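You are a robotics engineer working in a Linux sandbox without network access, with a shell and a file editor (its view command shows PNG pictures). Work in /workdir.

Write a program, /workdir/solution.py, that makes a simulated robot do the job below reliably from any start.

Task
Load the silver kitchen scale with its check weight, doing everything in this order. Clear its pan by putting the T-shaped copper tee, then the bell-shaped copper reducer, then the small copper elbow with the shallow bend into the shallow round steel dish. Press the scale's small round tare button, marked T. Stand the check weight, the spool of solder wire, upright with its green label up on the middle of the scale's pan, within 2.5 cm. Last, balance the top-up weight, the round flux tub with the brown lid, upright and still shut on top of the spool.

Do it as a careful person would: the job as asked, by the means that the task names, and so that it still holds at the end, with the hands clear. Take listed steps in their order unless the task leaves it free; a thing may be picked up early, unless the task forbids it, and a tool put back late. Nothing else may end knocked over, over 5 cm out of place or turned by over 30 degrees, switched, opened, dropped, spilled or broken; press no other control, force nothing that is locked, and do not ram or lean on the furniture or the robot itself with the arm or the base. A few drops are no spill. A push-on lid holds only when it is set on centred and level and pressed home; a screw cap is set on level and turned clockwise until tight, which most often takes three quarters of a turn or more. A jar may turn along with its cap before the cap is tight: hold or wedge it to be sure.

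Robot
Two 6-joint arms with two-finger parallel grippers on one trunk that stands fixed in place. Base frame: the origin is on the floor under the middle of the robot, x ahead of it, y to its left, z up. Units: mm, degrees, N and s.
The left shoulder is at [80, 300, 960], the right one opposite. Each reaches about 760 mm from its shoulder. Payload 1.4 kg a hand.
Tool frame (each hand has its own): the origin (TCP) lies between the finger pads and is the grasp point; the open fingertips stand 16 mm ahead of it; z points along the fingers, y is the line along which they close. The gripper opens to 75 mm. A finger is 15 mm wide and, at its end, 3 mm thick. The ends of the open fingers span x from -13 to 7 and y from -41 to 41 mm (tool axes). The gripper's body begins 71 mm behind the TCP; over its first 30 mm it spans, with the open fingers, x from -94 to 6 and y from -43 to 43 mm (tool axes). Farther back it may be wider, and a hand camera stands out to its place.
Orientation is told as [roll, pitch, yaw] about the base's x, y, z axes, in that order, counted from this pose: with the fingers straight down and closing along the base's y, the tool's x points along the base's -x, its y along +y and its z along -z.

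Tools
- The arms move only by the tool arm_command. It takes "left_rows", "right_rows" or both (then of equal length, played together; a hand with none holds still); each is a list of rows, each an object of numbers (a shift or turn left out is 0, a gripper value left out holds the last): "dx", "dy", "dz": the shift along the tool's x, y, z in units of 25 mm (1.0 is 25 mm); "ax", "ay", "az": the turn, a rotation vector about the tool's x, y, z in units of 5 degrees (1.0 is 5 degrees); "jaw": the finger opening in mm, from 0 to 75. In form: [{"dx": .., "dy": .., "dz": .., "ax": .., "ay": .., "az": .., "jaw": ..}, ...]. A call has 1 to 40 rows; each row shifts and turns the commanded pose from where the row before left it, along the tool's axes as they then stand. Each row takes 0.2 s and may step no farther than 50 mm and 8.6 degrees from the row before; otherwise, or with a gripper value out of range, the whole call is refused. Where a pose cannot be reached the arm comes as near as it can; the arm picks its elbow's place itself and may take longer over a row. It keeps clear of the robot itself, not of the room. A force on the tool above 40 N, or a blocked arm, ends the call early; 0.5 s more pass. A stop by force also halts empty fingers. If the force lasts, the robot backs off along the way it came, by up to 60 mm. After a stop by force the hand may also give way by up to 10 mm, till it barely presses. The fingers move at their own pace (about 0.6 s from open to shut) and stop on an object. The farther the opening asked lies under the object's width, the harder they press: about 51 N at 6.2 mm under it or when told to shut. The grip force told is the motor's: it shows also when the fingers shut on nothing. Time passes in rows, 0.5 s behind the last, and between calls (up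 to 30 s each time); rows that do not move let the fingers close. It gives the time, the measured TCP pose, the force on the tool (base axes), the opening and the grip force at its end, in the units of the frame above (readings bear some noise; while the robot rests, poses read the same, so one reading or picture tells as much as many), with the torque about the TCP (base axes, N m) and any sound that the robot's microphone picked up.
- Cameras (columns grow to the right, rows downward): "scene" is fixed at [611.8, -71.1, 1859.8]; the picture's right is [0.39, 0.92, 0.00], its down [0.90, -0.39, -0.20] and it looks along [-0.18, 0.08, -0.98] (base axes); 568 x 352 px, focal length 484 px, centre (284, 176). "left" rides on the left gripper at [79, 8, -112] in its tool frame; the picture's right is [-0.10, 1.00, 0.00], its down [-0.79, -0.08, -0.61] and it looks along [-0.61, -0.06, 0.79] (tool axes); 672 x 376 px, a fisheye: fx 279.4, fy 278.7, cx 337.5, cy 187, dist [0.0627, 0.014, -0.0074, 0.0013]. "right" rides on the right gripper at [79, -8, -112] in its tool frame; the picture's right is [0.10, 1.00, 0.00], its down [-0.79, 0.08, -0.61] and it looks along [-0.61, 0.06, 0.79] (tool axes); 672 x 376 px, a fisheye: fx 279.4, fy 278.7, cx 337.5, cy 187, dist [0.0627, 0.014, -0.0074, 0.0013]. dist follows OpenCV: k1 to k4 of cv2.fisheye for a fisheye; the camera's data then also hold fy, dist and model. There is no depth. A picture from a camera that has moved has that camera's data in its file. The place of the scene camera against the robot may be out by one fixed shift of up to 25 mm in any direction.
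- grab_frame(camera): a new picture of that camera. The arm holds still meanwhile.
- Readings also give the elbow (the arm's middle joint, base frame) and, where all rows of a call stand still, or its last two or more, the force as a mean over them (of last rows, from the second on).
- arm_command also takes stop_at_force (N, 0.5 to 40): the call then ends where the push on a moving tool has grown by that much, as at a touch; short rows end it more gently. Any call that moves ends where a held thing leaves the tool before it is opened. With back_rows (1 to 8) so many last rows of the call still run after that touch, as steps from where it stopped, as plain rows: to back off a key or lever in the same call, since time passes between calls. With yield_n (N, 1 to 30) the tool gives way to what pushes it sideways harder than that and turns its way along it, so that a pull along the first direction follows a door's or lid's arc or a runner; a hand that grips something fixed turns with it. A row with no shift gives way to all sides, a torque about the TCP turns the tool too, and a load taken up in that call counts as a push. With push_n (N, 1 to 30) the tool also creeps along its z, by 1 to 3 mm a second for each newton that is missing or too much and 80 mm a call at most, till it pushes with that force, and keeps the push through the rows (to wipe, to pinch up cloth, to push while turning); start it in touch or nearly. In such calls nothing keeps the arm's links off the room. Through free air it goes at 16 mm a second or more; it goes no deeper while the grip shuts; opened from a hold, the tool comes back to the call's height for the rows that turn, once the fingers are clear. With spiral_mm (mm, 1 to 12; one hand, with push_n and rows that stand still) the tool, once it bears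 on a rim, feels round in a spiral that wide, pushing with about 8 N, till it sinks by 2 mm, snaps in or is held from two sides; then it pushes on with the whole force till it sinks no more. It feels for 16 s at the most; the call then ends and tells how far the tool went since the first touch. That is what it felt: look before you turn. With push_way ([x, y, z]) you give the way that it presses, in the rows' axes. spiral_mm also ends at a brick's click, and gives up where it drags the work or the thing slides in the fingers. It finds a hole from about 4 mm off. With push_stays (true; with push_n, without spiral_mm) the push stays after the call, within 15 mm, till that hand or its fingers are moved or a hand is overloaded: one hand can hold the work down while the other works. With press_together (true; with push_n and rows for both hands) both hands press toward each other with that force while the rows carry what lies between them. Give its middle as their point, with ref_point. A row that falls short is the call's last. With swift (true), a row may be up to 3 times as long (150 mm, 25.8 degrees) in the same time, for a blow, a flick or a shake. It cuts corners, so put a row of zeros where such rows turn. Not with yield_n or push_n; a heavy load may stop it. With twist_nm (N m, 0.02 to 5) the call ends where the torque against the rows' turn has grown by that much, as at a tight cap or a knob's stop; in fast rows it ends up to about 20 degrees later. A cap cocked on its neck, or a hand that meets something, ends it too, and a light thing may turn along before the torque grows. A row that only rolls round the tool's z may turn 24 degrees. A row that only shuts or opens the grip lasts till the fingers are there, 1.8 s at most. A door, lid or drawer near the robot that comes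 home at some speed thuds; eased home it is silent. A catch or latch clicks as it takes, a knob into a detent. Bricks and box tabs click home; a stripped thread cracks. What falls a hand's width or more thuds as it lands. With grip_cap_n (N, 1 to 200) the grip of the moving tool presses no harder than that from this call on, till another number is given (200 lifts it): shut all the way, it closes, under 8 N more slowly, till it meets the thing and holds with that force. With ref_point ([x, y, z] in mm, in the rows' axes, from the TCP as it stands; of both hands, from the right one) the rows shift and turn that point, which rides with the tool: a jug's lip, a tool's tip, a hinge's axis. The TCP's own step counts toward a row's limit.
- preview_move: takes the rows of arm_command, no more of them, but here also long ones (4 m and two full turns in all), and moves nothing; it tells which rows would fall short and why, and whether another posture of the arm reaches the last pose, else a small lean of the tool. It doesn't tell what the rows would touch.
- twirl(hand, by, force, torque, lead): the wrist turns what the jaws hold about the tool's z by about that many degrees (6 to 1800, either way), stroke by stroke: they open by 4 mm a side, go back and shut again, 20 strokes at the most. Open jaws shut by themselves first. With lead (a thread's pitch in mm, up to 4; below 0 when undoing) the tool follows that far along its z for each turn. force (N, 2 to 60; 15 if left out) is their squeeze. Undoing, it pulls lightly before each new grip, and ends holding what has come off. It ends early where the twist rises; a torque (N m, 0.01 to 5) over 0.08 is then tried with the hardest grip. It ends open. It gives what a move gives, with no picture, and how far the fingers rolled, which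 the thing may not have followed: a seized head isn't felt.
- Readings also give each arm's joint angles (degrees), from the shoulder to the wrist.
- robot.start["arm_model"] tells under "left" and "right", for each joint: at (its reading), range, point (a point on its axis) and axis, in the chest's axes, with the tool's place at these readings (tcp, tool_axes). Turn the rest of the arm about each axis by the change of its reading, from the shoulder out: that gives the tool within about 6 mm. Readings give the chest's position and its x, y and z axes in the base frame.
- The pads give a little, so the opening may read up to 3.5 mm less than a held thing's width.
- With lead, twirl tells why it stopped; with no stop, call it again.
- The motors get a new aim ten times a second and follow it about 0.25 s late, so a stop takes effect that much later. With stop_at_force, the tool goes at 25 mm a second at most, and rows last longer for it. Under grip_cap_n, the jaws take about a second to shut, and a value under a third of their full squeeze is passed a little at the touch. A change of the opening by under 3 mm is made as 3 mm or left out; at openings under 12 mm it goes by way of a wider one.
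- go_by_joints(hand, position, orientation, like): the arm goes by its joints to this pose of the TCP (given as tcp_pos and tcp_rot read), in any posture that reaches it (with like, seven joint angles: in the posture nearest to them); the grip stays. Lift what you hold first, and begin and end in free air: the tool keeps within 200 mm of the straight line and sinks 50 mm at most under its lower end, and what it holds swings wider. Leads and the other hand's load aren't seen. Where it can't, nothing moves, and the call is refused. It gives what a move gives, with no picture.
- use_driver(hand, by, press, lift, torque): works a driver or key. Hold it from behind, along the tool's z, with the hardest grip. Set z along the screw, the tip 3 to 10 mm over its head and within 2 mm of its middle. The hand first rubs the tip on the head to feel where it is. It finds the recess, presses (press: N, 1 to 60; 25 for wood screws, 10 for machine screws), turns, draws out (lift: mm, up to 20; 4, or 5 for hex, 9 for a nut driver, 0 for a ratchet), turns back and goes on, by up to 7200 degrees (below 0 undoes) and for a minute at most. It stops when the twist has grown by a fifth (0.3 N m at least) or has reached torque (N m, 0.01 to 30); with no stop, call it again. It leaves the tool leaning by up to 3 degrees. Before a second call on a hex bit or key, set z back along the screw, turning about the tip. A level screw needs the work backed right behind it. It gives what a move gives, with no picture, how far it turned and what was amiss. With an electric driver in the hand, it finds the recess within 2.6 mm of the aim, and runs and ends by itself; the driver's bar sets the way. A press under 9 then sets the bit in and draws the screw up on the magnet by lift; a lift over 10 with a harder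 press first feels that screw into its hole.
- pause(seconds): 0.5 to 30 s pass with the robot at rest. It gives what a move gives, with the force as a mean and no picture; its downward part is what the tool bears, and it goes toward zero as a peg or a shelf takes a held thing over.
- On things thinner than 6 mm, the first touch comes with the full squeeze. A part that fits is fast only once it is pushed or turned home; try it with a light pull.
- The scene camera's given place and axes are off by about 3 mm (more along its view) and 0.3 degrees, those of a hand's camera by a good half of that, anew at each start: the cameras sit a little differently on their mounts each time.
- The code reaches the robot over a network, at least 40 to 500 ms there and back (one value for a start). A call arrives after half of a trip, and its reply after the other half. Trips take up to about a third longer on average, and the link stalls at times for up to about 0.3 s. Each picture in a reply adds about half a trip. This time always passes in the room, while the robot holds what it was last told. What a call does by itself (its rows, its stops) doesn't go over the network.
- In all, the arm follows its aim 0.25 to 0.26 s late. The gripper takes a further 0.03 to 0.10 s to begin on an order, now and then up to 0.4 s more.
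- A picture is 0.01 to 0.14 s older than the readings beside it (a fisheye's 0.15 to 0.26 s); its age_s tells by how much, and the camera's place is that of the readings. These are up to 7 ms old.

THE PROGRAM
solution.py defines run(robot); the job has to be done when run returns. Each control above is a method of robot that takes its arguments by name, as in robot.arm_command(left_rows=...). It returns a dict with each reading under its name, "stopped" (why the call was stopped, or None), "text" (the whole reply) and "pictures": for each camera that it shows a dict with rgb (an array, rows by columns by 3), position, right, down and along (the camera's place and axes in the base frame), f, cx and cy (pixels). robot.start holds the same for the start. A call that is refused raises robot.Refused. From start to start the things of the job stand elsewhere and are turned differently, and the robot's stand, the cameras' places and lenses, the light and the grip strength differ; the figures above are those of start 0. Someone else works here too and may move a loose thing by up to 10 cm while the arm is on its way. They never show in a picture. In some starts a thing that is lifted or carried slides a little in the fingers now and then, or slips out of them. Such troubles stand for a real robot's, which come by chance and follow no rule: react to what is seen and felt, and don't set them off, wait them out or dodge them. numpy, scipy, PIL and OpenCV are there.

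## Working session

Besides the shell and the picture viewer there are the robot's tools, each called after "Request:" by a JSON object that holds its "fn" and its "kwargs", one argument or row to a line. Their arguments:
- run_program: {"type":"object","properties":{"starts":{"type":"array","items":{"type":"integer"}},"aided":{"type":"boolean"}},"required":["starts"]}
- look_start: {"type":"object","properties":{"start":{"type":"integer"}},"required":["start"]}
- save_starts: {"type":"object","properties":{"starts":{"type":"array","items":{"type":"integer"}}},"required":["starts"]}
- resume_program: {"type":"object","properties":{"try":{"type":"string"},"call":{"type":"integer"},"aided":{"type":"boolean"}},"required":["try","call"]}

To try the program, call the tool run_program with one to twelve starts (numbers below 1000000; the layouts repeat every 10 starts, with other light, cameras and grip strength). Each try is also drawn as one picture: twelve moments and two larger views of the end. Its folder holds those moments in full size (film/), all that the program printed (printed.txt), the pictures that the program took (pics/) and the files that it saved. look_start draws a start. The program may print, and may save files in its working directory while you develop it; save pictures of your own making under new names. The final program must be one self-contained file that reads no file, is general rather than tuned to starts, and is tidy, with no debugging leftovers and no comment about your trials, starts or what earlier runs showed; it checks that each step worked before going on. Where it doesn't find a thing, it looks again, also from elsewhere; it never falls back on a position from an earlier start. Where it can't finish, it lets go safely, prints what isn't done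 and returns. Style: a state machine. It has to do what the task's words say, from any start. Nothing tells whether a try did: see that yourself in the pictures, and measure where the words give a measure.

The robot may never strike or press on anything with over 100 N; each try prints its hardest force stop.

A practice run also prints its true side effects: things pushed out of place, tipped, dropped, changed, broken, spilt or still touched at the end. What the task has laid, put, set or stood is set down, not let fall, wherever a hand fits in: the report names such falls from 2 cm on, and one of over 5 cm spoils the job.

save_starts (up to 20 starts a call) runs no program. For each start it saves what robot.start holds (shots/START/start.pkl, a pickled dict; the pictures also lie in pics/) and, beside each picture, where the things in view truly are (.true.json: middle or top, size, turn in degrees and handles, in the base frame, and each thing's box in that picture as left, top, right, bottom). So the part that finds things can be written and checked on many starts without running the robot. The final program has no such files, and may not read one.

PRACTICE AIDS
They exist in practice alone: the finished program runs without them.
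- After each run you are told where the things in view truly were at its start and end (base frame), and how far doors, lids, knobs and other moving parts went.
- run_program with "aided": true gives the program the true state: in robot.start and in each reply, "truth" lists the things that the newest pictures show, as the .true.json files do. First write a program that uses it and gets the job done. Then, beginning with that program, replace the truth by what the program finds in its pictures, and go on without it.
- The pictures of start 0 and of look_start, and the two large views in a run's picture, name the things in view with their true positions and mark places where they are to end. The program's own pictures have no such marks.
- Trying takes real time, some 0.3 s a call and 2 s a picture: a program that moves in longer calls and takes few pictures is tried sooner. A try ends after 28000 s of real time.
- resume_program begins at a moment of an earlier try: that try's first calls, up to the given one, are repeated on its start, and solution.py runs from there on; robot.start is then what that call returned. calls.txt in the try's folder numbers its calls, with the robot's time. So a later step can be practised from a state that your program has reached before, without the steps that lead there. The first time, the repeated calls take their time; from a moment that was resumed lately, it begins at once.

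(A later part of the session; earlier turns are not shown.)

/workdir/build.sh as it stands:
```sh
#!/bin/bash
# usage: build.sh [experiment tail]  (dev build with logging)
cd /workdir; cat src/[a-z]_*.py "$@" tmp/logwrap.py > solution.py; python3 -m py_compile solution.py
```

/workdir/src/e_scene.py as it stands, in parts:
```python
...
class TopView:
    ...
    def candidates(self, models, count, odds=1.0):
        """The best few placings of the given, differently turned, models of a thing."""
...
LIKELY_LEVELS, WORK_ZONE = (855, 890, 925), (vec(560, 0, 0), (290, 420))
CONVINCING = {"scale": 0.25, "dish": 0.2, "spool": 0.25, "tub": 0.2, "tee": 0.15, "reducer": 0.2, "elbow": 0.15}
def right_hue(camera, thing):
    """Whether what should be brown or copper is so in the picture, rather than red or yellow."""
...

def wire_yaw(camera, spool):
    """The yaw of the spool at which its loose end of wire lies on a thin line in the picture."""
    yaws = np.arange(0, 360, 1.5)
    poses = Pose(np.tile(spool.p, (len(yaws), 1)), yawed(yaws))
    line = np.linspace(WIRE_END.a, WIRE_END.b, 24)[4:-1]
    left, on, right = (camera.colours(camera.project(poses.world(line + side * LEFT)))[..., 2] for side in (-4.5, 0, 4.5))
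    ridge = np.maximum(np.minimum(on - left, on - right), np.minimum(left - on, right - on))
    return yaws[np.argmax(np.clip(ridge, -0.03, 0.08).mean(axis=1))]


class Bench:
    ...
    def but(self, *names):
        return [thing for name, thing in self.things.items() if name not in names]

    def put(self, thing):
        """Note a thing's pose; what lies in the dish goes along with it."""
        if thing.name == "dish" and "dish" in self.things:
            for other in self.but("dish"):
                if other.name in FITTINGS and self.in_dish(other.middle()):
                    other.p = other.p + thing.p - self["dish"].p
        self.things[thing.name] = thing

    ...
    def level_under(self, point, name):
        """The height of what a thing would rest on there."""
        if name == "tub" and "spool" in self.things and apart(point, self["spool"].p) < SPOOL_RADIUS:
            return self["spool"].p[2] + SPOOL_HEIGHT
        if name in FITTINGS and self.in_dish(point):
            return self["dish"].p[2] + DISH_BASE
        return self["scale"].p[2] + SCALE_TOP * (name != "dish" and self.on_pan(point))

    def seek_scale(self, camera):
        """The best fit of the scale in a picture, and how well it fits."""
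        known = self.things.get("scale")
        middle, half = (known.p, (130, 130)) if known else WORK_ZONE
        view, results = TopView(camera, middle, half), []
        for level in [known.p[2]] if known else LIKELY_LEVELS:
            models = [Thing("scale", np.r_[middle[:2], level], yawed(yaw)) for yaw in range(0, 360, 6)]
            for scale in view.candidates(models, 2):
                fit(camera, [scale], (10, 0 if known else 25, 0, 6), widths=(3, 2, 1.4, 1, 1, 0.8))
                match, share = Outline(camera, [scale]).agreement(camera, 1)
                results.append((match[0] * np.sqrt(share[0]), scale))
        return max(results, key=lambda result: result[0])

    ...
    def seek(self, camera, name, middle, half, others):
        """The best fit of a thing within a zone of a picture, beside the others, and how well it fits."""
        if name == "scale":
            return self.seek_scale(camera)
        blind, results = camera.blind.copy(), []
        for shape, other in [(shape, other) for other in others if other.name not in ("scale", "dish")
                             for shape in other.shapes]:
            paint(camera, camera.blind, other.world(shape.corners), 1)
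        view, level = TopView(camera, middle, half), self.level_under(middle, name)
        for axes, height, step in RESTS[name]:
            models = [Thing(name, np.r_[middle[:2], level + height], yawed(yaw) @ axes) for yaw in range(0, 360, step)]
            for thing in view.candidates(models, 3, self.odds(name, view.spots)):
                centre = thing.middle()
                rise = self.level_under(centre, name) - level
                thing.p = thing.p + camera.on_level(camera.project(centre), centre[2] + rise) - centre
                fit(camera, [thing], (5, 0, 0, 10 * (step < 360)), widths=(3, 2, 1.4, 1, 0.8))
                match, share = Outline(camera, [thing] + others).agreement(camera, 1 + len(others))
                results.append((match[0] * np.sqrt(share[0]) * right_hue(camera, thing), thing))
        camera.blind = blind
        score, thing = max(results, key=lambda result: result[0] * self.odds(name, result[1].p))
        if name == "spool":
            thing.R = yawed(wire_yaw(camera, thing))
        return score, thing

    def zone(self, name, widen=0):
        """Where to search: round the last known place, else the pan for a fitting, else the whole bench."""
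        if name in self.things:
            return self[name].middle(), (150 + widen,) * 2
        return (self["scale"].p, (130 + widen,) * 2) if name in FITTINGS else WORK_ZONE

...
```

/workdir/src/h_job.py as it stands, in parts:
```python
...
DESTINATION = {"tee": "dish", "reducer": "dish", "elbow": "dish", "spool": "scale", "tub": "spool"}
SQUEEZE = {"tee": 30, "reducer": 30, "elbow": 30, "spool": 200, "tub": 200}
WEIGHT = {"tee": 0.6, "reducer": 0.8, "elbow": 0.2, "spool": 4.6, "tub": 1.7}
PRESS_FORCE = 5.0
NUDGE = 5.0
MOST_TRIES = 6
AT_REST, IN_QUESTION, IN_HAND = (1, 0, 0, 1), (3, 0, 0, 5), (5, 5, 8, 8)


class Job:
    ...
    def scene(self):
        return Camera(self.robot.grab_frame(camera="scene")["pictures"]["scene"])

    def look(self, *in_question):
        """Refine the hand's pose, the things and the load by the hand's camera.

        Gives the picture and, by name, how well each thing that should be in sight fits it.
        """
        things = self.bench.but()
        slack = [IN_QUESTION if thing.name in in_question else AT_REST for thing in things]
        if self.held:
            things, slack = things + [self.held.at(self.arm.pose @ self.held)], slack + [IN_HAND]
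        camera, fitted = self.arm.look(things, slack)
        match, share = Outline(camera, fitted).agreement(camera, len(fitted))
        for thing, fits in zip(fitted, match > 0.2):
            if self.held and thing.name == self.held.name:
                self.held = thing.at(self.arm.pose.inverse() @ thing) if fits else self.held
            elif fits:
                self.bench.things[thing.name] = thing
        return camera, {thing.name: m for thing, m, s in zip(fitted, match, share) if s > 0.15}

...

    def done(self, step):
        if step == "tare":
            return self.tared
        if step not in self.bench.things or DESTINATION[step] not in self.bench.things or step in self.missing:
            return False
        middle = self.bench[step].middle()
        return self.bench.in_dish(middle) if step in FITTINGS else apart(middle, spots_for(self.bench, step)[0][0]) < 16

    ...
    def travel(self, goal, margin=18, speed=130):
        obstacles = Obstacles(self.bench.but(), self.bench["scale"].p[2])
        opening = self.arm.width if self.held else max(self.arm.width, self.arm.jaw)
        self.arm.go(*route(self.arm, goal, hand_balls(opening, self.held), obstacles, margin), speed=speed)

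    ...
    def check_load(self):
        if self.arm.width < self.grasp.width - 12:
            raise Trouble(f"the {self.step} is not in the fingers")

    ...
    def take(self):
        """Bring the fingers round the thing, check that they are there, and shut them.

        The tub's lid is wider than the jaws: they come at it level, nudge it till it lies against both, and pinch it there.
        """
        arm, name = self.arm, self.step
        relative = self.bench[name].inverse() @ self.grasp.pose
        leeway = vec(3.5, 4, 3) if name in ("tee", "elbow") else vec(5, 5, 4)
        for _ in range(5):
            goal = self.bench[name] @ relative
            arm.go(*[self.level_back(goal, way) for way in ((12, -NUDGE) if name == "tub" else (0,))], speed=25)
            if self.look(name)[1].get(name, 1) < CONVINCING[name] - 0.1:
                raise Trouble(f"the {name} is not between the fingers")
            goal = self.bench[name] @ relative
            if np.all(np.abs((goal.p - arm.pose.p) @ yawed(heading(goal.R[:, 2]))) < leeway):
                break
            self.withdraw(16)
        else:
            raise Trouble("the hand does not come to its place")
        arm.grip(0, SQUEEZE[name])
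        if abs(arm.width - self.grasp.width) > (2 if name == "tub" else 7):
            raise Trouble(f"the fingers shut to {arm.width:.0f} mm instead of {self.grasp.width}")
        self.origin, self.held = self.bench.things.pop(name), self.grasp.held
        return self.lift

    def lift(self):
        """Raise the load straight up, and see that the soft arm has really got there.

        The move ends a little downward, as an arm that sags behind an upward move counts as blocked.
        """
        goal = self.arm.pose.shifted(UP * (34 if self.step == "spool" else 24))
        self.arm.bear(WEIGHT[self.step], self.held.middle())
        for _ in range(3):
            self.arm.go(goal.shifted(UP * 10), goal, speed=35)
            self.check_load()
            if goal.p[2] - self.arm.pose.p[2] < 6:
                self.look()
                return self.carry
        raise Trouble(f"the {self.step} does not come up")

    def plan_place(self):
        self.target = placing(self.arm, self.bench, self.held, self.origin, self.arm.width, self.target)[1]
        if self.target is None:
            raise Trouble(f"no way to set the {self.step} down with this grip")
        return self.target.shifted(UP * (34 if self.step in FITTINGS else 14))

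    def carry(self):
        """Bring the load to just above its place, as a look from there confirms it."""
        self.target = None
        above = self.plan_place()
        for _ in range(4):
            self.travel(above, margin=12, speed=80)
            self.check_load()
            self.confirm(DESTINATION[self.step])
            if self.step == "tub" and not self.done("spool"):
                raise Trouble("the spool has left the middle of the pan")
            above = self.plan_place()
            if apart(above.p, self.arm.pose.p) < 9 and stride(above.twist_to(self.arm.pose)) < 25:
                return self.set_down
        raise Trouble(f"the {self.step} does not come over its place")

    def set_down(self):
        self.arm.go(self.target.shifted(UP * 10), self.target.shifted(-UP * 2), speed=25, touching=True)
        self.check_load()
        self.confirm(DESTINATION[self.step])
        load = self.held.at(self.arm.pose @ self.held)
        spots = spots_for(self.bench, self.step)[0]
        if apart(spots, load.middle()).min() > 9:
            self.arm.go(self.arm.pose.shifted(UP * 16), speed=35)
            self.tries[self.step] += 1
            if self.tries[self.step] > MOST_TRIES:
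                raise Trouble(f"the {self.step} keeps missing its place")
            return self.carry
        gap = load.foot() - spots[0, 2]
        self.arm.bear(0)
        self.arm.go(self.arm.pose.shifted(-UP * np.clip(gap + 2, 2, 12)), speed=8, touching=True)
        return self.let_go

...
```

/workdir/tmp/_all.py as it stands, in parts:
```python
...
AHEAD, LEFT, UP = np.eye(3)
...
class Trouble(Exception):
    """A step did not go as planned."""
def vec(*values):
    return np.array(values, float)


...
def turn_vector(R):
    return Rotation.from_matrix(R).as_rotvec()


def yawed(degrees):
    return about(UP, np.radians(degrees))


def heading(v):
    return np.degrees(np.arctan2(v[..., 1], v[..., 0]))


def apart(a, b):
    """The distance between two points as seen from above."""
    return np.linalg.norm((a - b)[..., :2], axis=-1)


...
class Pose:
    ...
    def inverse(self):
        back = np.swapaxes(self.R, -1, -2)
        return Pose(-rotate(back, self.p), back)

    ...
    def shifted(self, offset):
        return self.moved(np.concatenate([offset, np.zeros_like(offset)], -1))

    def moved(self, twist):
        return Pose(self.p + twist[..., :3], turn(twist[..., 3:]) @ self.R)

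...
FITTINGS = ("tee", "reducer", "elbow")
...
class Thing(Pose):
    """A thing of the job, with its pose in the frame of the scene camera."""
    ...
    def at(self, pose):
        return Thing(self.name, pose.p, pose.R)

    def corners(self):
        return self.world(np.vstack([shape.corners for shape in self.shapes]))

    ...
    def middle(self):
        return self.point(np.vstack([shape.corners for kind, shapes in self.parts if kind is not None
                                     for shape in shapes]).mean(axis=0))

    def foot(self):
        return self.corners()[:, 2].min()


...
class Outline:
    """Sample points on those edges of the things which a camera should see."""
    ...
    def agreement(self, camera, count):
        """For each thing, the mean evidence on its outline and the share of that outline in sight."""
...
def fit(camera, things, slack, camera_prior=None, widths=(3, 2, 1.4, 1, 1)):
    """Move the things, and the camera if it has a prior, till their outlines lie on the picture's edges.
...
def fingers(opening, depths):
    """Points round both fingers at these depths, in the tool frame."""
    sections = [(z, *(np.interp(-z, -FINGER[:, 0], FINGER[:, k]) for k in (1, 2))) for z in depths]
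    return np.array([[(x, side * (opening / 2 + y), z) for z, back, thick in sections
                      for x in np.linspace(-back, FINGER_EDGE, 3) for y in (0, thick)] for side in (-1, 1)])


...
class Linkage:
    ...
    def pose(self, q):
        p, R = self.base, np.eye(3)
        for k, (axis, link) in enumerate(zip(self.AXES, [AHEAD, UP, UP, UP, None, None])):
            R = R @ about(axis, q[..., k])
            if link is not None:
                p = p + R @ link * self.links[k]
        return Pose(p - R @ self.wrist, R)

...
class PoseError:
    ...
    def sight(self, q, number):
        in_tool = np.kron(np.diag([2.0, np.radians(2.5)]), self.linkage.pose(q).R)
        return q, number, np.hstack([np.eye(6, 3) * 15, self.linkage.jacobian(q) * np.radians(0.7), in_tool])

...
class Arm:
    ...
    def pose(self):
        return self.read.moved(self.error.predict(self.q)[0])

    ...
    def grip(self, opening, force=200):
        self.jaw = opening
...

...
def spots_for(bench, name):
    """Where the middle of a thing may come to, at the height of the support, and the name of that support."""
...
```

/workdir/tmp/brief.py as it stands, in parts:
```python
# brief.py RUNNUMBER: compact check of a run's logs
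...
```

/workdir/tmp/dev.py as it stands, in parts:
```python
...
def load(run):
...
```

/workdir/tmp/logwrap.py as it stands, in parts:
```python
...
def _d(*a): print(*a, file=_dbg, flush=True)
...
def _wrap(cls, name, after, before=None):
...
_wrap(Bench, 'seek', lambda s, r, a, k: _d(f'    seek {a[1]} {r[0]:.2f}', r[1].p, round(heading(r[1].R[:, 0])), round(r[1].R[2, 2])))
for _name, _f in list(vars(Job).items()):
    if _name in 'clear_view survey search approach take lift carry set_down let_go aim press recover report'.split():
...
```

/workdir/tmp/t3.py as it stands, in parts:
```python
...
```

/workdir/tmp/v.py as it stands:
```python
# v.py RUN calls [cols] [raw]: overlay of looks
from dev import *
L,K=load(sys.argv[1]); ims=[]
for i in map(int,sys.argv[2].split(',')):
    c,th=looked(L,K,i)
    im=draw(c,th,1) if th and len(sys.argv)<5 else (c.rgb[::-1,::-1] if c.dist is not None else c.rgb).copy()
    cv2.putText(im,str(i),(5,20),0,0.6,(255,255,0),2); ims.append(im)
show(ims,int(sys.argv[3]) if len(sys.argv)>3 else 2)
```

```bash
cd /workdir && python3 - <<'E'
def sub(p,a,b):
    s=open(p).read(); assert s.count(a)==1,(p,a,s.count(a)); open(p,'w').write(s.replace(a,b))
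e='src/e_scene.py'; h='src/h_job.py'
sub(e,'''def wire_yaw(camera, spool):''','''def settle(camera, thing, slack, others):
    """Fit a thing to a picture from near by; gives how well it then fits and the share of it in sight."""
    fit(camera, [thing], slack, widths=(3, 2, 1.4, 1, 1, 0.8))
    match, share = Outline(camera, [thing] + others).agreement(camera, 1 + len(others))
    return match[0], share[0]


def likeness(camera, thing, others, rise=0):
    """Fit a resting thing to a picture, and tell how sure it is that the picture shows it there."""
    match, share = settle(camera, thing, (10, rise, 0, 6) if thing.name == "scale" else (5, 0, 0, 10), others)
    return match * np.sqrt(share) * right_hue(camera, thing)


def wire_yaw(camera, spool):''')
sub(e,'''        for level in [known.p[2]] if known else LIKELY_LEVELS:
            models = [Thing("scale", np.r_[middle[:2], level], yawed(yaw)) for yaw in range(0, 360, 6)]
            for scale in view.candidates(models, 2):
                fit(camera, [scale], (10, 0 if known else 25, 0, 6), widths=(3, 2, 1.4, 1, 1, 0.8))
                match, share = Outline(camera, [scale]).agreement(camera, 1)
                results.append((match[0] * np.sqrt(share[0]), scale))
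''','''        yaws = heading(known.R[:, 0]) + np.arange(-60, 61, 6) if known else np.arange(0, 360, 6)
        for level in [known.p[2]] if known else LIKELY_LEVELS:
            models = [Thing("scale", np.r_[middle[:2], level], yawed(yaw)) for yaw in yaws]
            results += [(likeness(camera, scale, [], 0 if known else 25), scale) for scale in view.candidates(models, 2)]
''')
sub(e,'''                fit(camera, [thing], (5, 0, 0, 10 * (step < 360)), widths=(3, 2, 1.4, 1, 0.8))
                match, share = Outline(camera, [thing] + others).agreement(camera, 1 + len(others))
                results.append((match[0] * np.sqrt(share[0]) * right_hue(camera, thing), thing))
''','''                results.append((likeness(camera, thing, others), thing))
''')
sub(h,'''SQUEEZE = {"tee": 30, "reducer": 30, "elbow": 30, "spool": 200, "tub": 200}
WEIGHT = {"tee": 0.6, "reducer": 0.8, "elbow": 0.2, "spool": 4.6, "tub": 1.7}
''','''
# How a thing is handled: the grip's cap and the weight (N), how high it is lifted and how high it hovers over its place.
Handling = namedtuple("Handling", "squeeze weight lift hover")
HANDLING = {"tee": Handling(30, 0.6, 24, 34), "reducer": Handling(30, 0.8, 28, 34), "elbow": Handling(30, 0.2, 24, 34),
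            "spool": Handling(200, 4.6, 38, 20), "tub": Handling(200, 1.7, 24, 14)}
''')
sub(h,'''AT_REST, IN_QUESTION, IN_HAND = (1, 0, 0, 1), (3, 0, 0, 5), (5, 5, 8, 8)
''','''AT_REST, IN_QUESTION, IN_HAND, IN_HAND_UNTURNED = (1, 0, 0, 1), (3, 0, 0, 5), (4, 5, 8, 8), (3, 4, 0, 0)
''')
s=open(h).read(); a=s.index('    def look(self, *in_question):'); b=s.index('    def done(self, step):')
s=s[:a]+'''    def load(self):
        return self.held.at(self.arm.pose @ self.held)

    def look(self, *in_question):
        """Refine the hand's pose, the things and the load by the hand's camera.

        Gives the picture and, by name, how well each thing that should be in sight fits it.
        """
        things, carried = self.bench.but(), [self.load()] if self.held else []
        slack = [IN_QUESTION if thing.name in in_question else AT_REST for thing in things]
        camera, fitted = self.arm.look(things + carried, slack + [IN_HAND] * len(carried))
        match, share = Outline(camera, fitted).agreement(camera, len(fitted))
        self.bench.things.update({thing.name: thing for thing, m in zip(fitted[:len(things)], match) if m > 0.2})
        if self.held:
            self.follow_load(camera)
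        return camera, {thing.name: m for thing, m, s in zip(fitted, match, share) if s > 0.15}

    def follow_load(self, camera):
        """Find the load, which may have slid down in the fingers. The spool's coil hides how it is tilted."""
        last, taken = self.load(), self.held.at(self.arm.pose @ self.grasp.held)
        room = taken.foot() - self.bench.level_under(taken.middle(), taken.name)
        slides = np.arange(0, min(room + 2, np.ptp(taken.corners()[:, 2]) - 8), 5)
        best, slack = 0.2, IN_HAND_UNTURNED if taken.name == "spool" else IN_HAND
        for thing in [last] + [taken.at(taken.shifted(-UP * slide)) for slide in slides]:
            match, share = settle(camera, thing, slack, self.bench.but())
            score = match - 0.003 * np.linalg.norm(thing.middle() - taken.middle())
            if score > best and share > 0.1:
                best, self.held = score, thing.at(self.arm.pose.inverse() @ thing)

    def confirm(self, name):
        """Look at a thing; if it fits badly, see whether two cameras agree better on another place for it."""
        for _ in range(2):
            camera, matches = self.look(name)
            if matches.get(name, 1) > CONVINCING[name] + 0.1:
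                return
            views, known = (camera, self.scene()), self.bench[name]
            others = self.bench.but(name) + ([self.load()] if self.held else [])
            places = [known] + [self.bench.seek(view, name, *self.bench.zone(name), others)[1] for view in views]
            scores = [sum(likeness(view, thing.at(thing), others) for view in views) for thing in places]
            found = places[np.argmax(scores + vec(0.05, 0, 0))]
            if max(scores) < CONVINCING[name] + 0.05:
                break
            if apart(found.middle(), known.middle()) < 8:
                return
            print(f"The {name} has been moved.")
            self.bench.put(found)
        raise Trouble(f"lost sight of the {name}")

'''+s[b:]
open(h,'w').write(s)
sub(h,'[0][0]) < 16','[0][0]) < 18')
sub(h,'arm.grip(0, SQUEEZE[name])','arm.grip(0, HANDLING[name].squeeze)')
sub(h,'UP * (34 if self.step == "spool" else 24))','UP * HANDLING[self.step].lift)')
sub(h,'WEIGHT[self.step]','HANDLING[self.step].weight')
sub(h,'UP * (34 if self.step in FITTINGS else 14))','UP * HANDLING[self.step].hover)')
sub(h,'''        load = self.held.at(self.arm.pose @ self.held)
        spots = spots_for(self.bench, self.step)[0]
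        if apart(spots, load.middle()).min() > 9:''','''        load, spots = self.load(), spots_for(self.bench, self.step)[0]
        if apart(spots, load.middle()).min() > 7 + 2 * self.tries[self.step]:''')
sub(h,'''        load = self.held.at(self.arm.pose @ self.held)
        load.p[2] +=''','''        load = self.load()
        load.p[2] +=''')
sub(h,'''            self.travel(above, margin=12, speed=80)
            self.check_load()''','''            self.travel(above, margin=18 if self.step == "spool" else 14, speed=80)
            self.check_load()''')
E
sed -i 's/IN_HAND/IN_HAND/' src/h_job.py; ./build.sh; cd tmp; python3 t3.py 022_start9 026_start140 026_start108 022_start1
```

```text
022_start9
  24 sca62 dis53 spo47 tub53 red57 tee50 elb50
  43 sca58 dis56 spo47 tub53 red59 tee52 elb49
  64 sca58 dis56 spo47 tub53 red59 tee51 elb44
026_start140
  30 sca51 dis62(d5) spo59 tub61 red68 tee47(d10) elb73
  49 sca52 dis54 spo58 tub61 red44 tee49 elb73
  70 sca52 dis53 spo57 tub62 red44 tee50 elb56
  82 sca52 dis53 spo58 tub61 red43 tee49 elb57
  116 sca51 dis54 spo59 tub60 red43 tee49 elb54
  139 sca53 dis53 tub51 red43 tee48 elb57
026_start108
  24 sca60 dis62 spo57 tub64 red61 tee45 elb65
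  43 sca60 dis61 spo57 tub64 red61 tee45 elb65
  62 sca60 dis61 spo57 tub63 red60 tee45 elb57
  74 sca60 dis61 spo57 tub64 red60 tee45 elb58
  98 sca60 dis60 spo57 tub64 red60 tee45 elb57
  126 sca45 dis61 spo62 tub63 red59 tee44 elb57
  150 sca59 dis61 spo62 tub64 red59 tee45 elb58
  183 sca60 dis61 spo62(d7) tub64 red60 tee44 elb57
022_start1
  24 sca60 dis52 spo50 tub35 red47 tee37 elb41
  43 sca54 dis52 spo49 tub35 red55(d62) tee38 elb39
  64 sca54 dis56 spo49 tub36 red71 tee39 elb42
  83 sca54 dis57 spo50 tub35 red72 tee39 elb38
  95 sca54 dis57 spo49 tub35 red72 tee39 elb38
  114 sca54 dis58 spo45 tub35 red72 tee39 elb38
  135 sca55 dis58 tub45 red72 tee39 elb37
```

```bash
cd /workdir && python3 - <<'E'
def sub(p,a,b):
    s=open(p).read(); assert s.count(a)==1,(p,a,s.count(a)); open(p,'w').write(s.replace(a,b))
h='src/h_job.py'
sub(h,'views, known = (camera, self.scene()), self.bench[name]','views, known = (self.scene(), camera), self.bench[name]')
sub(h,'''            places = [known] + [self.bench.seek(view, name, *self.bench.zone(name), others)[1] for view in views]
            scores = [sum(likeness(view, thing.at(thing), others) for view in views) for thing in places]
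''','''            places = [known.at(known)] + [self.bench.seek(view, name, *self.bench.zone(name), others)[1] for view in views]
            scores = [sum(likeness(view, thing, others) for view in views) for thing in places]
''')
sub('tmp/logwrap.py',"for _name, _f in list","""_wrap(Job, 'follow_load', lambda s, r, a, k: _d('    held', s.load().middle() - s.held.at(s.arm.pose @ s.grasp.held).middle(), f'tilt {np.degrees(np.linalg.norm(turn_vector(s.held.R @ s.grasp.held.R.T))):.0f}'))
_lk = likeness
def likeness(*a):
    r = _lk(*a)
    if _tb.extract_stack(limit=3)[0].name == '<listcomp>' and _tb.extract_stack(limit=4)[0].name == 'confirm' and _tb.extract_stack(limit=2)[0].name == '<genexpr>': _d(f'      like {r:.2f}', a[1].p)
    return r
for _name, _f in list""")
E
python3 --version; ./build.sh
```

```text
Python 3.13.15
```

Request:
{"fn": "run_program", "kwargs": {
  "starts": [108,140,103,104,105]
}}

```text
start 108: the program ran to its end; ended at 293 s after 121 calls; force stops 0; side effects: none; picture: runs/027_start108/film.png
truly, at the start (base frame, mm): copper tee middle [558.0, 17.0, 919.0], turned 90.0 degrees; steel parts dish middle [655.0, 181.0, 911.0], turned 10.0 degrees; copper reducer coupling middle [477.0, -60.0, 942.0], turned 177.0 degrees; shallow copper elbow middle [495.0, 25.0, 917.0], turned 90.0 degrees; kitchen scale tare button middle [424.0, -85.0, 909.0], slid to -0.0 (shut 0.0, open 2.0); solder wire spool middle [506.0, -228.0, 911.0], turned 90.0 degrees; kitchen scale pan top [528.0, -30.0, 908.0], turned -90.0 degrees; flux tub middle [410.0, 160.0, 908.0], turned 90.0 degrees; flux tub lid middle [410.0, 160.0, 924.0], turned 90.0 degrees; eighth bend of the thin copper strip middle [370.0, 491.0, 890.0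], turned to -0.0 degrees (shut 0.0, open 70.0); seventh bend of the thin copper strip middle [407.0, 492.0, 890.0], turned to -0.0 degrees (shut 0.0, open 70.0); sixth bend of the thin copper strip middle [443.0, 492.0, 890.0], turned to -0.0 degrees (shut 0.0, open 70.0); fifth bend of the thin copper strip middle [479.0, 493.0, 890.0], turned to -0.0 degrees (shut 0.0, open 70.0); thin copper strip middle [515.0, 493.0, 890.0], turned 90.0 degrees; fourth bend of the thin copper strip middle [551.0, 494.0, 890.0], turned to -0.0 degrees (shut 0.0, open 70.0); kitchen scale middle [510.0, -30.0, 899.0], turned -90.0 degrees
truly, at the end (base frame, mm): copper tee middle [683.0, 198.0, 915.0], turned 102.0 degrees; steel parts dish middle [655.0, 181.0, 911.0], turned 10.0 degrees; copper reducer coupling middle [628.0, 173.0, 938.0], turned -150.0 degrees; shallow copper elbow middle [654.0, 211.0, 913.0], turned 47.0 degrees; kitchen scale tare button middle [424.0, -85.0, 909.0], slid to -0.0 (shut 0.0, open 2.0); solder wire spool middle [501.0, -39.0, 929.0], turned 112.0 degrees; kitchen scale pan top [528.0, -30.0, 908.0], turned -90.0 degrees; flux tub middle [533.0, -29.0, 968.0], turned 76.0 degrees; tape measure middle [660.0, -230.0, 923.0], turned 120.0 degrees
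truly, parts that move: kitchen scale tare button slides from 0 (shut) to 2 (open) mm: -0 at the start, -0 to 2 on the way, -0 at the end; eighth bend of the thin copper strip turns from 0 (shut) to 70 (open) degrees: -0 at the start, -0 to -0 on the way, -0 at the end; seventh bend of the thin copper strip turns from 0 (shut) to 70 (open) degrees: -0 at the start, -0 to -0 on the way, -0 at the end; sixth bend of the thin copper strip turns from 0 (shut) to 70 (open) degrees: -0 at the start, -0 to -0 on the way, -0 at the end; fifth bend of the thin copper strip turns from 0 (shut) to 70 (open) degrees: -0 at the start, -0 to -0 on the way, -0 at the end; fourth bend of the thin copper strip turns from 0 (shut) to 70 (open) degrees: -0 at the start, -0 to -0 on the way, -0 at the end; third bend of the thin copper strip turns from 0 (shut) to 70 (open) degrees: -0 at the start, -0 to -0 on the way, -0 at the end; first bend of the thin copper strip turns from 0 (shut) to 70 (open) degrees: -0 at the start, -0 to -0 on the way, -0 at the end
The job is done.

start 140: the program ran to its end; ended at 297 s after 128 calls; force stops 0; side effects: none; picture: runs/027_start140/film.png
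truly, at the start (base frame, mm): copper tee middle [608.0, 67.0, 919.0], turned 90.0 degrees; steel parts dish middle [646.0, 214.0, 911.0], turned 170.0 degrees; copper reducer coupling middle [619.0, -33.0, 942.0], turned -18.0 degrees; shallow copper elbow middle [545.0, 75.0, 917.0], turned 90.0 degrees; kitchen scale tare button middle [474.0, -35.0, 909.0], slid to -0.0 (shut 0.0, open 2.0); solder wire spool middle [556.0, -214.0, 911.0], turned 90.0 degrees; kitchen scale pan top [578.0, 20.0, 908.0], turned -90.0 degrees; flux tub middle [460.0, 210.0, 908.0], turned 90.0 degrees; flux tub lid middle [460.0, 210.0, 924.0], turned 90.0 degrees; eighth bend of the thin copper strip middle [420.0, 541.0, 890.0], turned to -0.0 degrees (shut 0.0, open 70.0); seventh bend of the thin copper strip middle [457.0, 542.0, 890.0], turned to -0.0 degrees (shut 0.0, open 70.0); sixth bend of the thin copper strip middle [493.0, 542.0, 890.0], turned to -0.0 degrees (shut 0.0, open 70.0); fifth bend of the thin copper strip middle [529.0, 543.0, 890.0], turned to -0.0 degrees (shut 0.0, open 70.0); thin copper strip middle [565.0, 543.0, 890.0], turned 90.0 degrees; kitchen scale middle [560.0, 20.0, 899.0], turned -90.0 degrees; fourth bend of the thin copper strip middle [601.0, 544.0, 890.0], turned to -0.0 degrees (shut 0.0, open 70.0)
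truly, at the end (base frame, mm): copper tee middle [670.0, 238.0, 915.0], turned 94.0 degrees; steel parts dish middle [646.0, 214.0, 911.0], turned 170.0 degrees; copper reducer coupling middle [669.0, 187.0, 938.0], turned -19.0 degrees; shallow copper elbow middle [618.0, 206.0, 913.0], turned 42.0 degrees; kitchen scale tare button middle [474.0, -35.0, 909.0], slid to -0.0 (shut 0.0, open 2.0); solder wire spool middle [550.0, 9.0, 929.0], turned 117.0 degrees; kitchen scale pan top [578.0, 20.0, 908.0], turned -90.0 degrees; flux tub middle [583.0, 19.0, 968.0], turned 68.0 degrees; eighth bend of the thin copper strip middle [420.0, 541.0, 890.0], turned to -0.0 degrees (shut 0.0, open 70.0); seventh bend of the thin copper strip middle [457.0, 542.0, 890.0], turned to -0.0 degrees (shut 0.0, open 70.0); sixth bend of the thin copper strip middle [493.0, 542.0, 890.0], turned to -0.0 degrees (shut 0.0, open 70.0); fifth bend of the thin copper strip middle [529.0, 543.0, 890.0], turned to -0.0 degrees (shut 0.0, open 70.0); thin copper strip middle [565.0, 543.0, 890.0], turned 90.0 degrees; fourth bend of the thin copper strip middle [601.0, 544.0, 890.0], turned to -0.0 degrees (shut 0.0, open 70.0); third bend of the thin copper strip middle [637.0, 544.0, 890.0], turned to -0.0 degrees (shut 0.0, open 70.0)
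truly, parts that move: kitchen scale tare button slides from 0 (shut) to 2 (open) mm: -0 at the start, -0 to 2 on the way, -0 at the end; eighth bend of the thin copper strip turns from 0 (shut) to 70 (open) degrees: -0 at the start, -0 to -0 on the way, -0 at the end; seventh bend of the thin copper strip turns from 0 (shut) to 70 (open) degrees: -0 at the start, -0 to -0 on the way, -0 at the end; sixth bend of the thin copper strip turns from 0 (shut) to 70 (open) degrees: -0 at the start, -0 to -0 on the way, -0 at the end; fifth bend of the thin copper strip turns from 0 (shut) to 70 (open) degrees: -0 at the start, -0 to -0 on the way, -0 at the end; fourth bend of the thin copper strip turns from 0 (shut) to 70 (open) degrees: -0 at the start, -0 to -0 on the way, -0 at the end; third bend of the thin copper strip turns from 0 (shut) to 70 (open) degrees: -0 at the start, -0 to -0 on the way, -0 at the end; second bend of the thin copper strip turns from 0 (shut) to 70 (open) degrees: -0 at the start, -0 to -0 on the way, -0 at the end
Trouble in lift (spool): stopped in row 10 (right hand): the held thing left the tool
The job is done.

start 103: the program ran to its end; ended at 296 s after 113 calls; force stops 0; side effects: none; picture: runs/027_start103/film.png
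truly, at the start (base frame, mm): copper tee middle [558.0, 117.0, 919.0], turned 90.0 degrees; steel parts dish middle [654.0, 261.0, 911.0], turned -108.0 degrees; copper reducer coupling middle [493.0, 49.0, 942.0], turned 173.0 degrees; shallow copper elbow middle [495.0, 125.0, 917.0], turned 90.0 degrees; kitchen scale tare button middle [424.0, 15.0, 909.0], slid to -0.0 (shut 0.0, open 2.0); solder wire spool middle [447.0, -133.0, 911.0], turned 90.0 degrees; kitchen scale pan top [528.0, 70.0, 908.0], turned -90.0 degrees; flux tub middle [410.0, 260.0, 908.0], turned 90.0 degrees; flux tub lid middle [410.0, 260.0, 924.0], turned 90.0 degrees; kitchen scale middle [510.0, 70.0, 899.0], turned -90.0 degrees; tape measure middle [660.0, -130.0, 923.0], turned 120.0 degrees; eighth bend of the thin copper strip middle [370.0, 591.0, 890.0], turned to -0.0 degrees (shut 0.0, open 70.0); seventh bend of the thin copper strip middle [407.0, 592.0, 890.0], turned to -0.0 degrees (shut 0.0, open 70.0); sixth bend of the thin copper strip middle [443.0, 592.0, 890.0], turned to -0.0 degrees (shut 0.0, open 70.0); fifth bend of the thin copper strip middle [479.0, 593.0, 890.0], turned to -0.0 degrees (shut 0.0, open 70.0); thin copper strip middle [515.0, 593.0, 890.0], turned 90.0 degrees
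truly, at the end (base frame, mm): copper tee middle [675.0, 276.0, 916.0], turned 90.0 degrees; steel parts dish middle [654.0, 261.0, 911.0], turned -108.0 degrees; copper reducer coupling middle [632.0, 242.0, 938.0], turned -139.0 degrees; shallow copper elbow middle [639.0, 288.0, 913.0], turned 69.0 degrees; kitchen scale tare button middle [424.0, 15.0, 909.0], slid to -0.0 (shut 0.0, open 2.0); solder wire spool middle [495.0, 60.0, 929.0], turned 109.0 degrees; kitchen scale pan top [528.0, 70.0, 908.0], turned -90.0 degrees; flux tub middle [526.0, 72.0, 968.0], turned 69.0 degrees; flux tub lid middle [526.0, 72.0, 984.0], turned 69.0 degrees
truly, parts that move: kitchen scale tare button slides from 0 (shut) to 2 (open) mm: -0 at the start, -0 to 2 on the way, -0 at the end; eighth bend of the thin copper strip turns from 0 (shut) to 70 (open) degrees: -0 at the start, -0 to -0 on the way, -0 at the end; seventh bend of the thin copper strip turns from 0 (shut) to 70 (open) degrees: -0 at the start, -0 to -0 on the way, -0 at the end; sixth bend of the thin copper strip turns from 0 (shut) to 70 (open) degrees: -0 at the start, -0 to -0 on the way, -0 at the end; fifth bend of the thin copper strip turns from 0 (shut) to 70 (open) degrees: -0 at the start, -0 to -0 on the way, -0 at the end; fourth bend of the thin copper strip turns from 0 (shut) to 70 (open) degrees: -0 at the start, -0 to -0 on the way, -0 at the end; third bend of the thin copper strip turns from 0 (shut) to 70 (open) degrees: -0 at the start, -0 to -0 on the way, -0 at the end; first bend of the thin copper strip turns from 0 (shut) to 70 (open) degrees: -0 at the start, -0 to -0 on the way, -0 at the end
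The job is done.

start 104: the program ran to its end; ended at 316 s after 118 calls; force stops 0; side effects: none; picture: runs/027_start104/film.png
truly, at the start (base frame, mm): copper tee middle [558.0, 67.0, 919.0], turned 90.0 degrees; steel parts dish middle [562.0, 217.0, 911.0], turned -113.0 degrees; copper reducer coupling middle [500.0, -4.0, 942.0], turned 32.0 degrees; shallow copper elbow middle [495.0, 75.0, 917.0], turned 90.0 degrees; kitchen scale tare button middle [424.0, -35.0, 909.0], slid to -0.0 (shut 0.0, open 2.0); solder wire spool middle [467.0, -161.0, 911.0], turned 90.0 degrees; kitchen scale pan top [528.0, 20.0, 908.0], turned -90.0 degrees; flux tub middle [410.0, 210.0, 908.0], turned 90.0 degrees; flux tub lid middle [410.0, 210.0, 924.0], turned 90.0 degrees; eighth bend of the thin copper strip middle [370.0, 541.0, 890.0], turned to -0.0 degrees (shut 0.0, open 70.0); seventh bend of the thin copper strip middle [407.0, 542.0, 890.0], turned to -0.0 degrees (shut 0.0, open 70.0); sixth bend of the thin copper strip middle [443.0, 542.0, 890.0], turned to -0.0 degrees (shut 0.0, open 70.0); fifth bend of the thin copper strip middle [479.0, 543.0, 890.0], turned to -0.0 degrees (shut 0.0, open 70.0); thin copper strip middle [515.0, 543.0, 890.0], turned 90.0 degrees; fourth bend of the thin copper strip middle [551.0, 544.0, 890.0], turned to -0.0 degrees (shut 0.0, open 70.0); kitchen scale middle [510.0, 20.0, 899.0], turned -90.0 degrees
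truly, at the end (base frame, mm): copper tee middle [579.0, 238.0, 915.0], turned 85.0 degrees; steel parts dish middle [562.0, 217.0, 911.0], turned -113.0 degrees; copper reducer coupling middle [565.0, 189.0, 938.0], turned 58.0 degrees; shallow copper elbow middle [527.0, 217.0, 913.0], turned 59.0 degrees; kitchen scale tare button middle [424.0, -35.0, 909.0], slid to -0.0 (shut 0.0, open 2.0); solder wire spool middle [498.0, 6.0, 929.0], turned 119.0 degrees; kitchen scale pan top [528.0, 20.0, 908.0], turned -90.0 degrees; flux tub middle [528.0, 23.0, 968.0], turned 65.0 degrees; seventh bend of the thin copper strip middle [407.0, 542.0, 890.0], turned to -0.0 degrees (shut 0.0, open 70.0); sixth bend of the thin copper strip middle [443.0, 542.0, 890.0], turned to -0.0 degrees (shut 0.0, open 70.0); fifth bend of the thin copper strip middle [479.0, 543.0, 890.0], turned to -0.0 degrees (shut 0.0, open 70.0); thin copper strip middle [515.0, 543.0, 890.0], turned 90.0 degrees; fourth bend of the thin copper strip middle [551.0, 544.0, 890.0], turned to -0.0 degrees (shut 0.0, open 70.0); third bend of the thin copper strip middle [587.0, 544.0, 890.0], turned to -0.0 degrees (shut 0.0, open 70.0); first bend of the large copper sheet middle [578.0, 600.0, 890.0], turned to -0.0 degrees (shut 0.0, open 45.0); second bend of the thin copper strip middle [623.0, 545.0, 890.0], turned to -0.0 degrees (shut 0.0, open 70.0)
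truly, parts that move: kitchen scale tare button slides from 0 (shut) to 2 (open) mm: -0 at the start, -0 to 2 on the way, -0 at the end; eighth bend of the thin copper strip turns from 0 (shut) to 70 (open) degrees: -0 at the start, -0 to -0 on the way, -0 at the end; seventh bend of the thin copper strip turns from 0 (shut) to 70 (open) degrees: -0 at the start, -0 to -0 on the way, -0 at the end; sixth bend of the thin copper strip turns from 0 (shut) to 70 (open) degrees: -0 at the start, -0 to -0 on the way, -0 at the end; fifth bend of the thin copper strip turns from 0 (shut) to 70 (open) degrees: -0 at the start, -0 to -0 on the way, -0 at the end; fourth bend of the thin copper strip turns from 0 (shut) to 70 (open) degrees: -0 at the start, -0 to -0 on the way, -0 at the end; third bend of the thin copper strip turns from 0 (shut) to 70 (open) degrees: -0 at the start, -0 to -0 on the way, -0 at the end; second bend of the thin copper strip turns from 0 (shut) to 70 (open) degrees: -0 at the start, -0 to -0 on the way, -0 at the end
The job is done.

start 105: the program ran to its end; ended at 281 s after 118 calls; force stops 0; side effects: none; picture: runs/027_start105/film.png
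truly, at the start (base frame, mm): copper tee middle [558.0, 67.0, 919.0], turned 90.0 degrees; steel parts dish middle [634.0, 220.0, 911.0], turned -103.0 degrees; copper reducer coupling middle [545.0, -4.0, 942.0], turned -142.0 degrees; shallow copper elbow middle [495.0, 75.0, 917.0], turned 90.0 degrees; kitchen scale tare button middle [424.0, -35.0, 909.0], slid to -0.0 (shut 0.0, open 2.0); solder wire spool middle [445.0, -201.0, 911.0], turned 90.0 degrees; kitchen scale pan top [528.0, 20.0, 908.0], turned -90.0 degrees; flux tub middle [410.0, 210.0, 908.0], turned 90.0 degrees; flux tub lid middle [410.0, 210.0, 924.0], turned 90.0 degrees; eighth bend of the thin copper strip middle [370.0, 541.0, 890.0], turned to -0.0 degrees (shut 0.0, open 70.0); seventh bend of the thin copper strip middle [407.0, 542.0, 890.0], turned to -0.0 degrees (shut 0.0, open 70.0); sixth bend of the thin copper strip middle [443.0, 542.0, 890.0], turned to -0.0 degrees (shut 0.0, open 70.0); fifth bend of the thin copper strip middle [479.0, 543.0, 890.0], turned to -0.0 degrees (shut 0.0, open 70.0); thin copper strip middle [515.0, 543.0, 890.0], turned 90.0 degrees; fourth bend of the thin copper strip middle [551.0, 544.0, 890.0], turned to -0.0 degrees (shut 0.0, open 70.0); kitchen scale middle [510.0, 20.0, 899.0], turned -90.0 degrees
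truly, at the end (base frame, mm): copper tee middle [654.0, 242.0, 915.0], turned 83.0 degrees; steel parts dish middle [634.0, 220.0, 911.0], turned -103.0 degrees; copper reducer coupling middle [640.0, 190.0, 938.0], turned -124.0 degrees; shallow copper elbow middle [603.0, 220.0, 913.0], turned 62.0 degrees; kitchen scale tare button middle [424.0, -35.0, 909.0], slid to -0.0 (shut 0.0, open 2.0); solder wire spool middle [502.0, 8.0, 929.0], turned 119.0 degrees; kitchen scale pan top [528.0, 20.0, 908.0], turned -90.0 degrees; flux tub middle [532.0, 23.0, 968.0], turned 77.0 degrees; eighth bend of the thin copper strip middle [370.0, 541.0, 890.0], turned to -0.0 degrees (shut 0.0, open 70.0); seventh bend of the thin copper strip middle [407.0, 542.0, 890.0], turned to -0.0 degrees (shut 0.0, open 70.0); sixth bend of the thin copper strip middle [443.0, 542.0, 890.0], turned to -0.0 degrees (shut 0.0, open 70.0); fifth bend of the thin copper strip middle [479.0, 543.0, 890.0], turned to -0.0 degrees (shut 0.0, open 70.0); thin copper strip middle [515.0, 543.0, 890.0], turned 90.0 degrees; fourth bend of the thin copper strip middle [551.0, 544.0, 890.0], turned to -0.0 degrees (shut 0.0, open 70.0); third bend of the thin copper strip middle [587.0, 544.0, 890.0], turned to -0.0 degrees (shut 0.0, open 70.0); first bend of the large copper sheet middle [578.0, 600.0, 890.0], turned to -0.0 degrees (shut 0.0, open 45.0)
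truly, parts that move: kitchen scale tare button slides from 0 (shut) to 2 (open) mm: -0 at the start, -0 to 2 on the way, -0 at the end; eighth bend of the thin copper strip turns from 0 (shut) to 70 (open) degrees: -0 at the start, -0 to -0 on the way, -0 at the end; seventh bend of the thin copper strip turns from 0 (shut) to 70 (open) degrees: -0 at the start, -0 to -0 on the way, -0 at the end; sixth bend of the thin copper strip turns from 0 (shut) to 70 (open) degrees: -0 at the start, -0 to -0 on the way, -0 at the end; fifth bend of the thin copper strip turns from 0 (shut) to 70 (open) degrees: -0 at the start, -0 to -0 on the way, -0 at the end; fourth bend of the thin copper strip turns from 0 (shut) to 70 (open) degrees: -0 at the start, -0 to -0 on the way, -0 at the end; third bend of the thin copper strip turns from 0 (shut) to 70 (open) degrees: -0 at the start, -0 to -0 on the way, -0 at the end; second bend of the thin copper strip turns from 0 (shut) to 70 (open) degrees: -0 at the start, -0 to -0 on the way, -0 at the end
The job is done.
```

```bash
cd /workdir && cp solution.py versions/v027.py; python3 tmp/brief.py 027 | sed "s/\[press:tare [0-9]* \['heard: click'\]\]/click/"; grep -h held runs/027*/dbg.txt | awk '{gsub(/[\[\]]/," "); if (($2*$2+$3*$3+$4*$4)>36 || $6>9) print}' | tr '\n' ';'; grep -B12 -A3 "left the tool" runs/027_start140/dbg.txt | cut -c1-150 | tail -9
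```

```text
027_start103 teeL 38.5 redL 44.4 elbL 18.5 [carry:elbow go53 miss [-0.5, -1.2, 9.9]] [aim:tare seek scale 0.51] [aim:tare seek scale 0.30] click spoL 56.0 [lift:spool look82 s16] tubL 73.5
027_start104 teeL 38.7 redL 44.3 elbL 17.2 click spoR 55.4 tubL 73.7
027_start105 teeL 38.8 redL 45.0 elbL 18.8 click spoR 56.0 [carry:spool seek scale 0.58] [carry:spool seek scale 0.29] [set_down:spool seek scale 0.54] [set_down:spool seek scale 0.27] tubL 73.5
027_start108 teeL 38.6 redL 44.3 elbL 17.0 click spoR 55.9 [set_down:spool seek scale 0.31] [set_down:spool seek scale 0.24] tubL 73.4
027_start140 teeL 38.7 redL 44.8 elbL 18.9 click spoR 56.3 [lift:spool 84 ['stopped in row 10 (right hand): the held thing left the tool; the commanded pose is] recover:spool@85 spoR 56.0 tubL 73.6
    held  -0.7 -4.5  4.   tilt 6;    held   0.9 -0.5  0.   tilt 12;    held   0.9 -1.  -0.   tilt 14;    held   0.9 -1.   0.   tilt 14;    held   2.9 -2.6 -6.5  tilt 12;    held   4.6 -3.5 -5.7  tilt 13;    held   4.  -3.  -5.5  tilt 12;    held   0.9 -0.4  0.3  tilt 12;    held   0.2 -1.6  0.7  tilt 13;    held  -0.8 -1.8  0.1  tilt 15;    held  -0.9 -1.   0.3  tilt 17;    held   1.8  1.3 -1.2  tilt 10;    held   2.4  1.  -2.1  tilt 11;    held   2.2  0.1 -0.4  tilt 14;    ! 84  'stopped in row 10 (right hand): the held thing left the tool; the commanded pose is now the measured one' ;take spool right call 80 t 193.1
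    go 81 to [ 602.  -199.7  892.1] miss [ 0.  -0.5  1.1] 0.2 ln46 w74.9 F [-4.4 -0.5 -0.1]
    look 82 s115 err [ 17.2  15.3 -20.7] [-1.4 -0.9 -1. ] sca66/23 dis68/12 spo57/68 red75/33
    grip 83 (0, 200) 56.3 51.2
lift spool right call 83 t 199.2
    ! 84 ['stopped in row 10 (right hand): the held thing left the tool; the commanded pose is now the measured one']
recover spool right call 85 t 202.6
    go 86 to [ 589.  -198.3 1000.9] miss [0.1 0.1 1.6] 0.2 ln53 w0.0 F [5.5 0.9 1.1]
clear_view spool right call 86 t 205.2
```

```bash
cd /workdir && awk '/^carry elbow/{f=1} /^clear_view elbow/{f=0} f' runs/027_start103/dbg.txt | cut -c1-170;  awk '/^take spool/{f=1} /^clear_view spool/{f=0} f' runs/027_start103/dbg.txt | cut -c1-170; cd tmp; python3 v.py 027_start103 54,56,79,82
```

```text
carry elbow left call 52 t 159.1
    go 53 to [615.3 268.3 985.1] miss [-0.5 -1.2  9.9] 0.9 ln39 w18.5 F [-1.4 -0.8 -0.2]
    look 54 s102 err [ -6.5 -16.2  28.7] [-0.8 -0.3 -0.2] sca20/17 dis56/45 tee58/40 red59/56 elb58/29
    held [-0.7 -3.7  1.7] tilt 7
set_down elbow left call 54 t 164.8
    go 55 to [615.2 269.8 949.1] miss [1.9 1.6 2.8] 0.6 ln38 w18.5 F [ 2.9 -0.6  3.8]
    look 56 s37 err [ -6.4 -15.8  29. ] [-0.7 -0.4 -0.3] sca16/16 dis60/31 tee22/8 red59/17 elb29/18d3
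    held [-0.7 -4.5  4. ] tilt 6
    go 57 to [617.2 271.4 946.8] miss [ 3.1 -0.   5.2] 1.1 ln39 w18.5 F [ 2.8 -1.   4.4]
let_go elbow left call 57 t 171.9
    grip 58 (26.5,) 26.6 0.0
    go 59 to [595.5 272.5 993.9] miss [-0.5  0.  -1.6] 0.2 ln39 w26.6 F [ 3.6 -1.6 -0.4]
    look 60 s72 err [ -6.5 -15.8  28.8] [-0.6 -0.3 -0.3] sca17/18 dis54/44 tee33/22 red56/45 elb42/53d3
take spool left call 77 t 222.2
    go 78 to [ 468.8 -143.9  943.8] miss [ 0.4  0.6 -1.4] 0.3 ln46 w74.9 F [-4.8  4.1 -1. ]
    look 79 s54 err [ -5.1 -14.4  28.3] [-0.6  0.3 -0.5] sca50/6 spo52/68d2
    grip 80 (0, 200) 56.0 57.4
lift spool left call 80 t 228.4
    go 81 to [ 470.2 -143.9  982.1] miss [ 1.   1.4 -0.8] 0.3 ln46 w56.0 F [ 5.5 -5.7 -4.1]
    look 82 s16 err [ -5.  -14.5  28.3] [-0.6  0.3 -0.5] spo31/54d6
    held [-0.1 -1.1 -0.4] tilt 0
carry spool left call 82 t 231.6
    go 83 to [516.8  59.  982.3] miss [-0.2  0.9 -0.6] 0.1 ln46 w56.0 F [ 4.3 -3.3 -2.8]
    look 84 s85 err [ -5.5 -14.7  28.1] [-0.7  0.1 -0.6] sca40/51 dis37/17 red58/39 elb23/6 spo45/56d2
    held [ 0.5 -1.8 -0.5] tilt 0
set_down spool left call 84 t 236.6
    go 85 to [517.3  58.6 960.3] miss [-0.7  0.   2.3] 0.3 ln46 w56.0 F [ 0.1 -0.7 -2.1]
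    look 86 s84 err [ -5.9 -14.1  28.6] [-0.7  0.  -0.6] sca39/58 dis42/16 red67/35 elb4/6 spo42/55d6
    held [ 1.1 -2.2 -0.7] tilt 0
    go 87 to [516.2  59.2 960.7] miss [-0.6  0.9 -0. ] 0.0 ln46 w56.0 F [-1.9  1.6  1.1]
let_go spool left call 87 t 242.1
    grip 88 (64.0,) 64.0 0.0
    go 89 to [490.1  73.3 998.7] miss [1.  0.7 0.5] 0.2 ln46 w64.0 F [ 3.7 -1.9 -0.1]
    look 90 s128 err [ -5.9 -15.5  29.5] [-0.7 -0.  -0.7] sca44/59 dis55/26 tee50/6 red53/43 elb19/22 spo57/68d2
```

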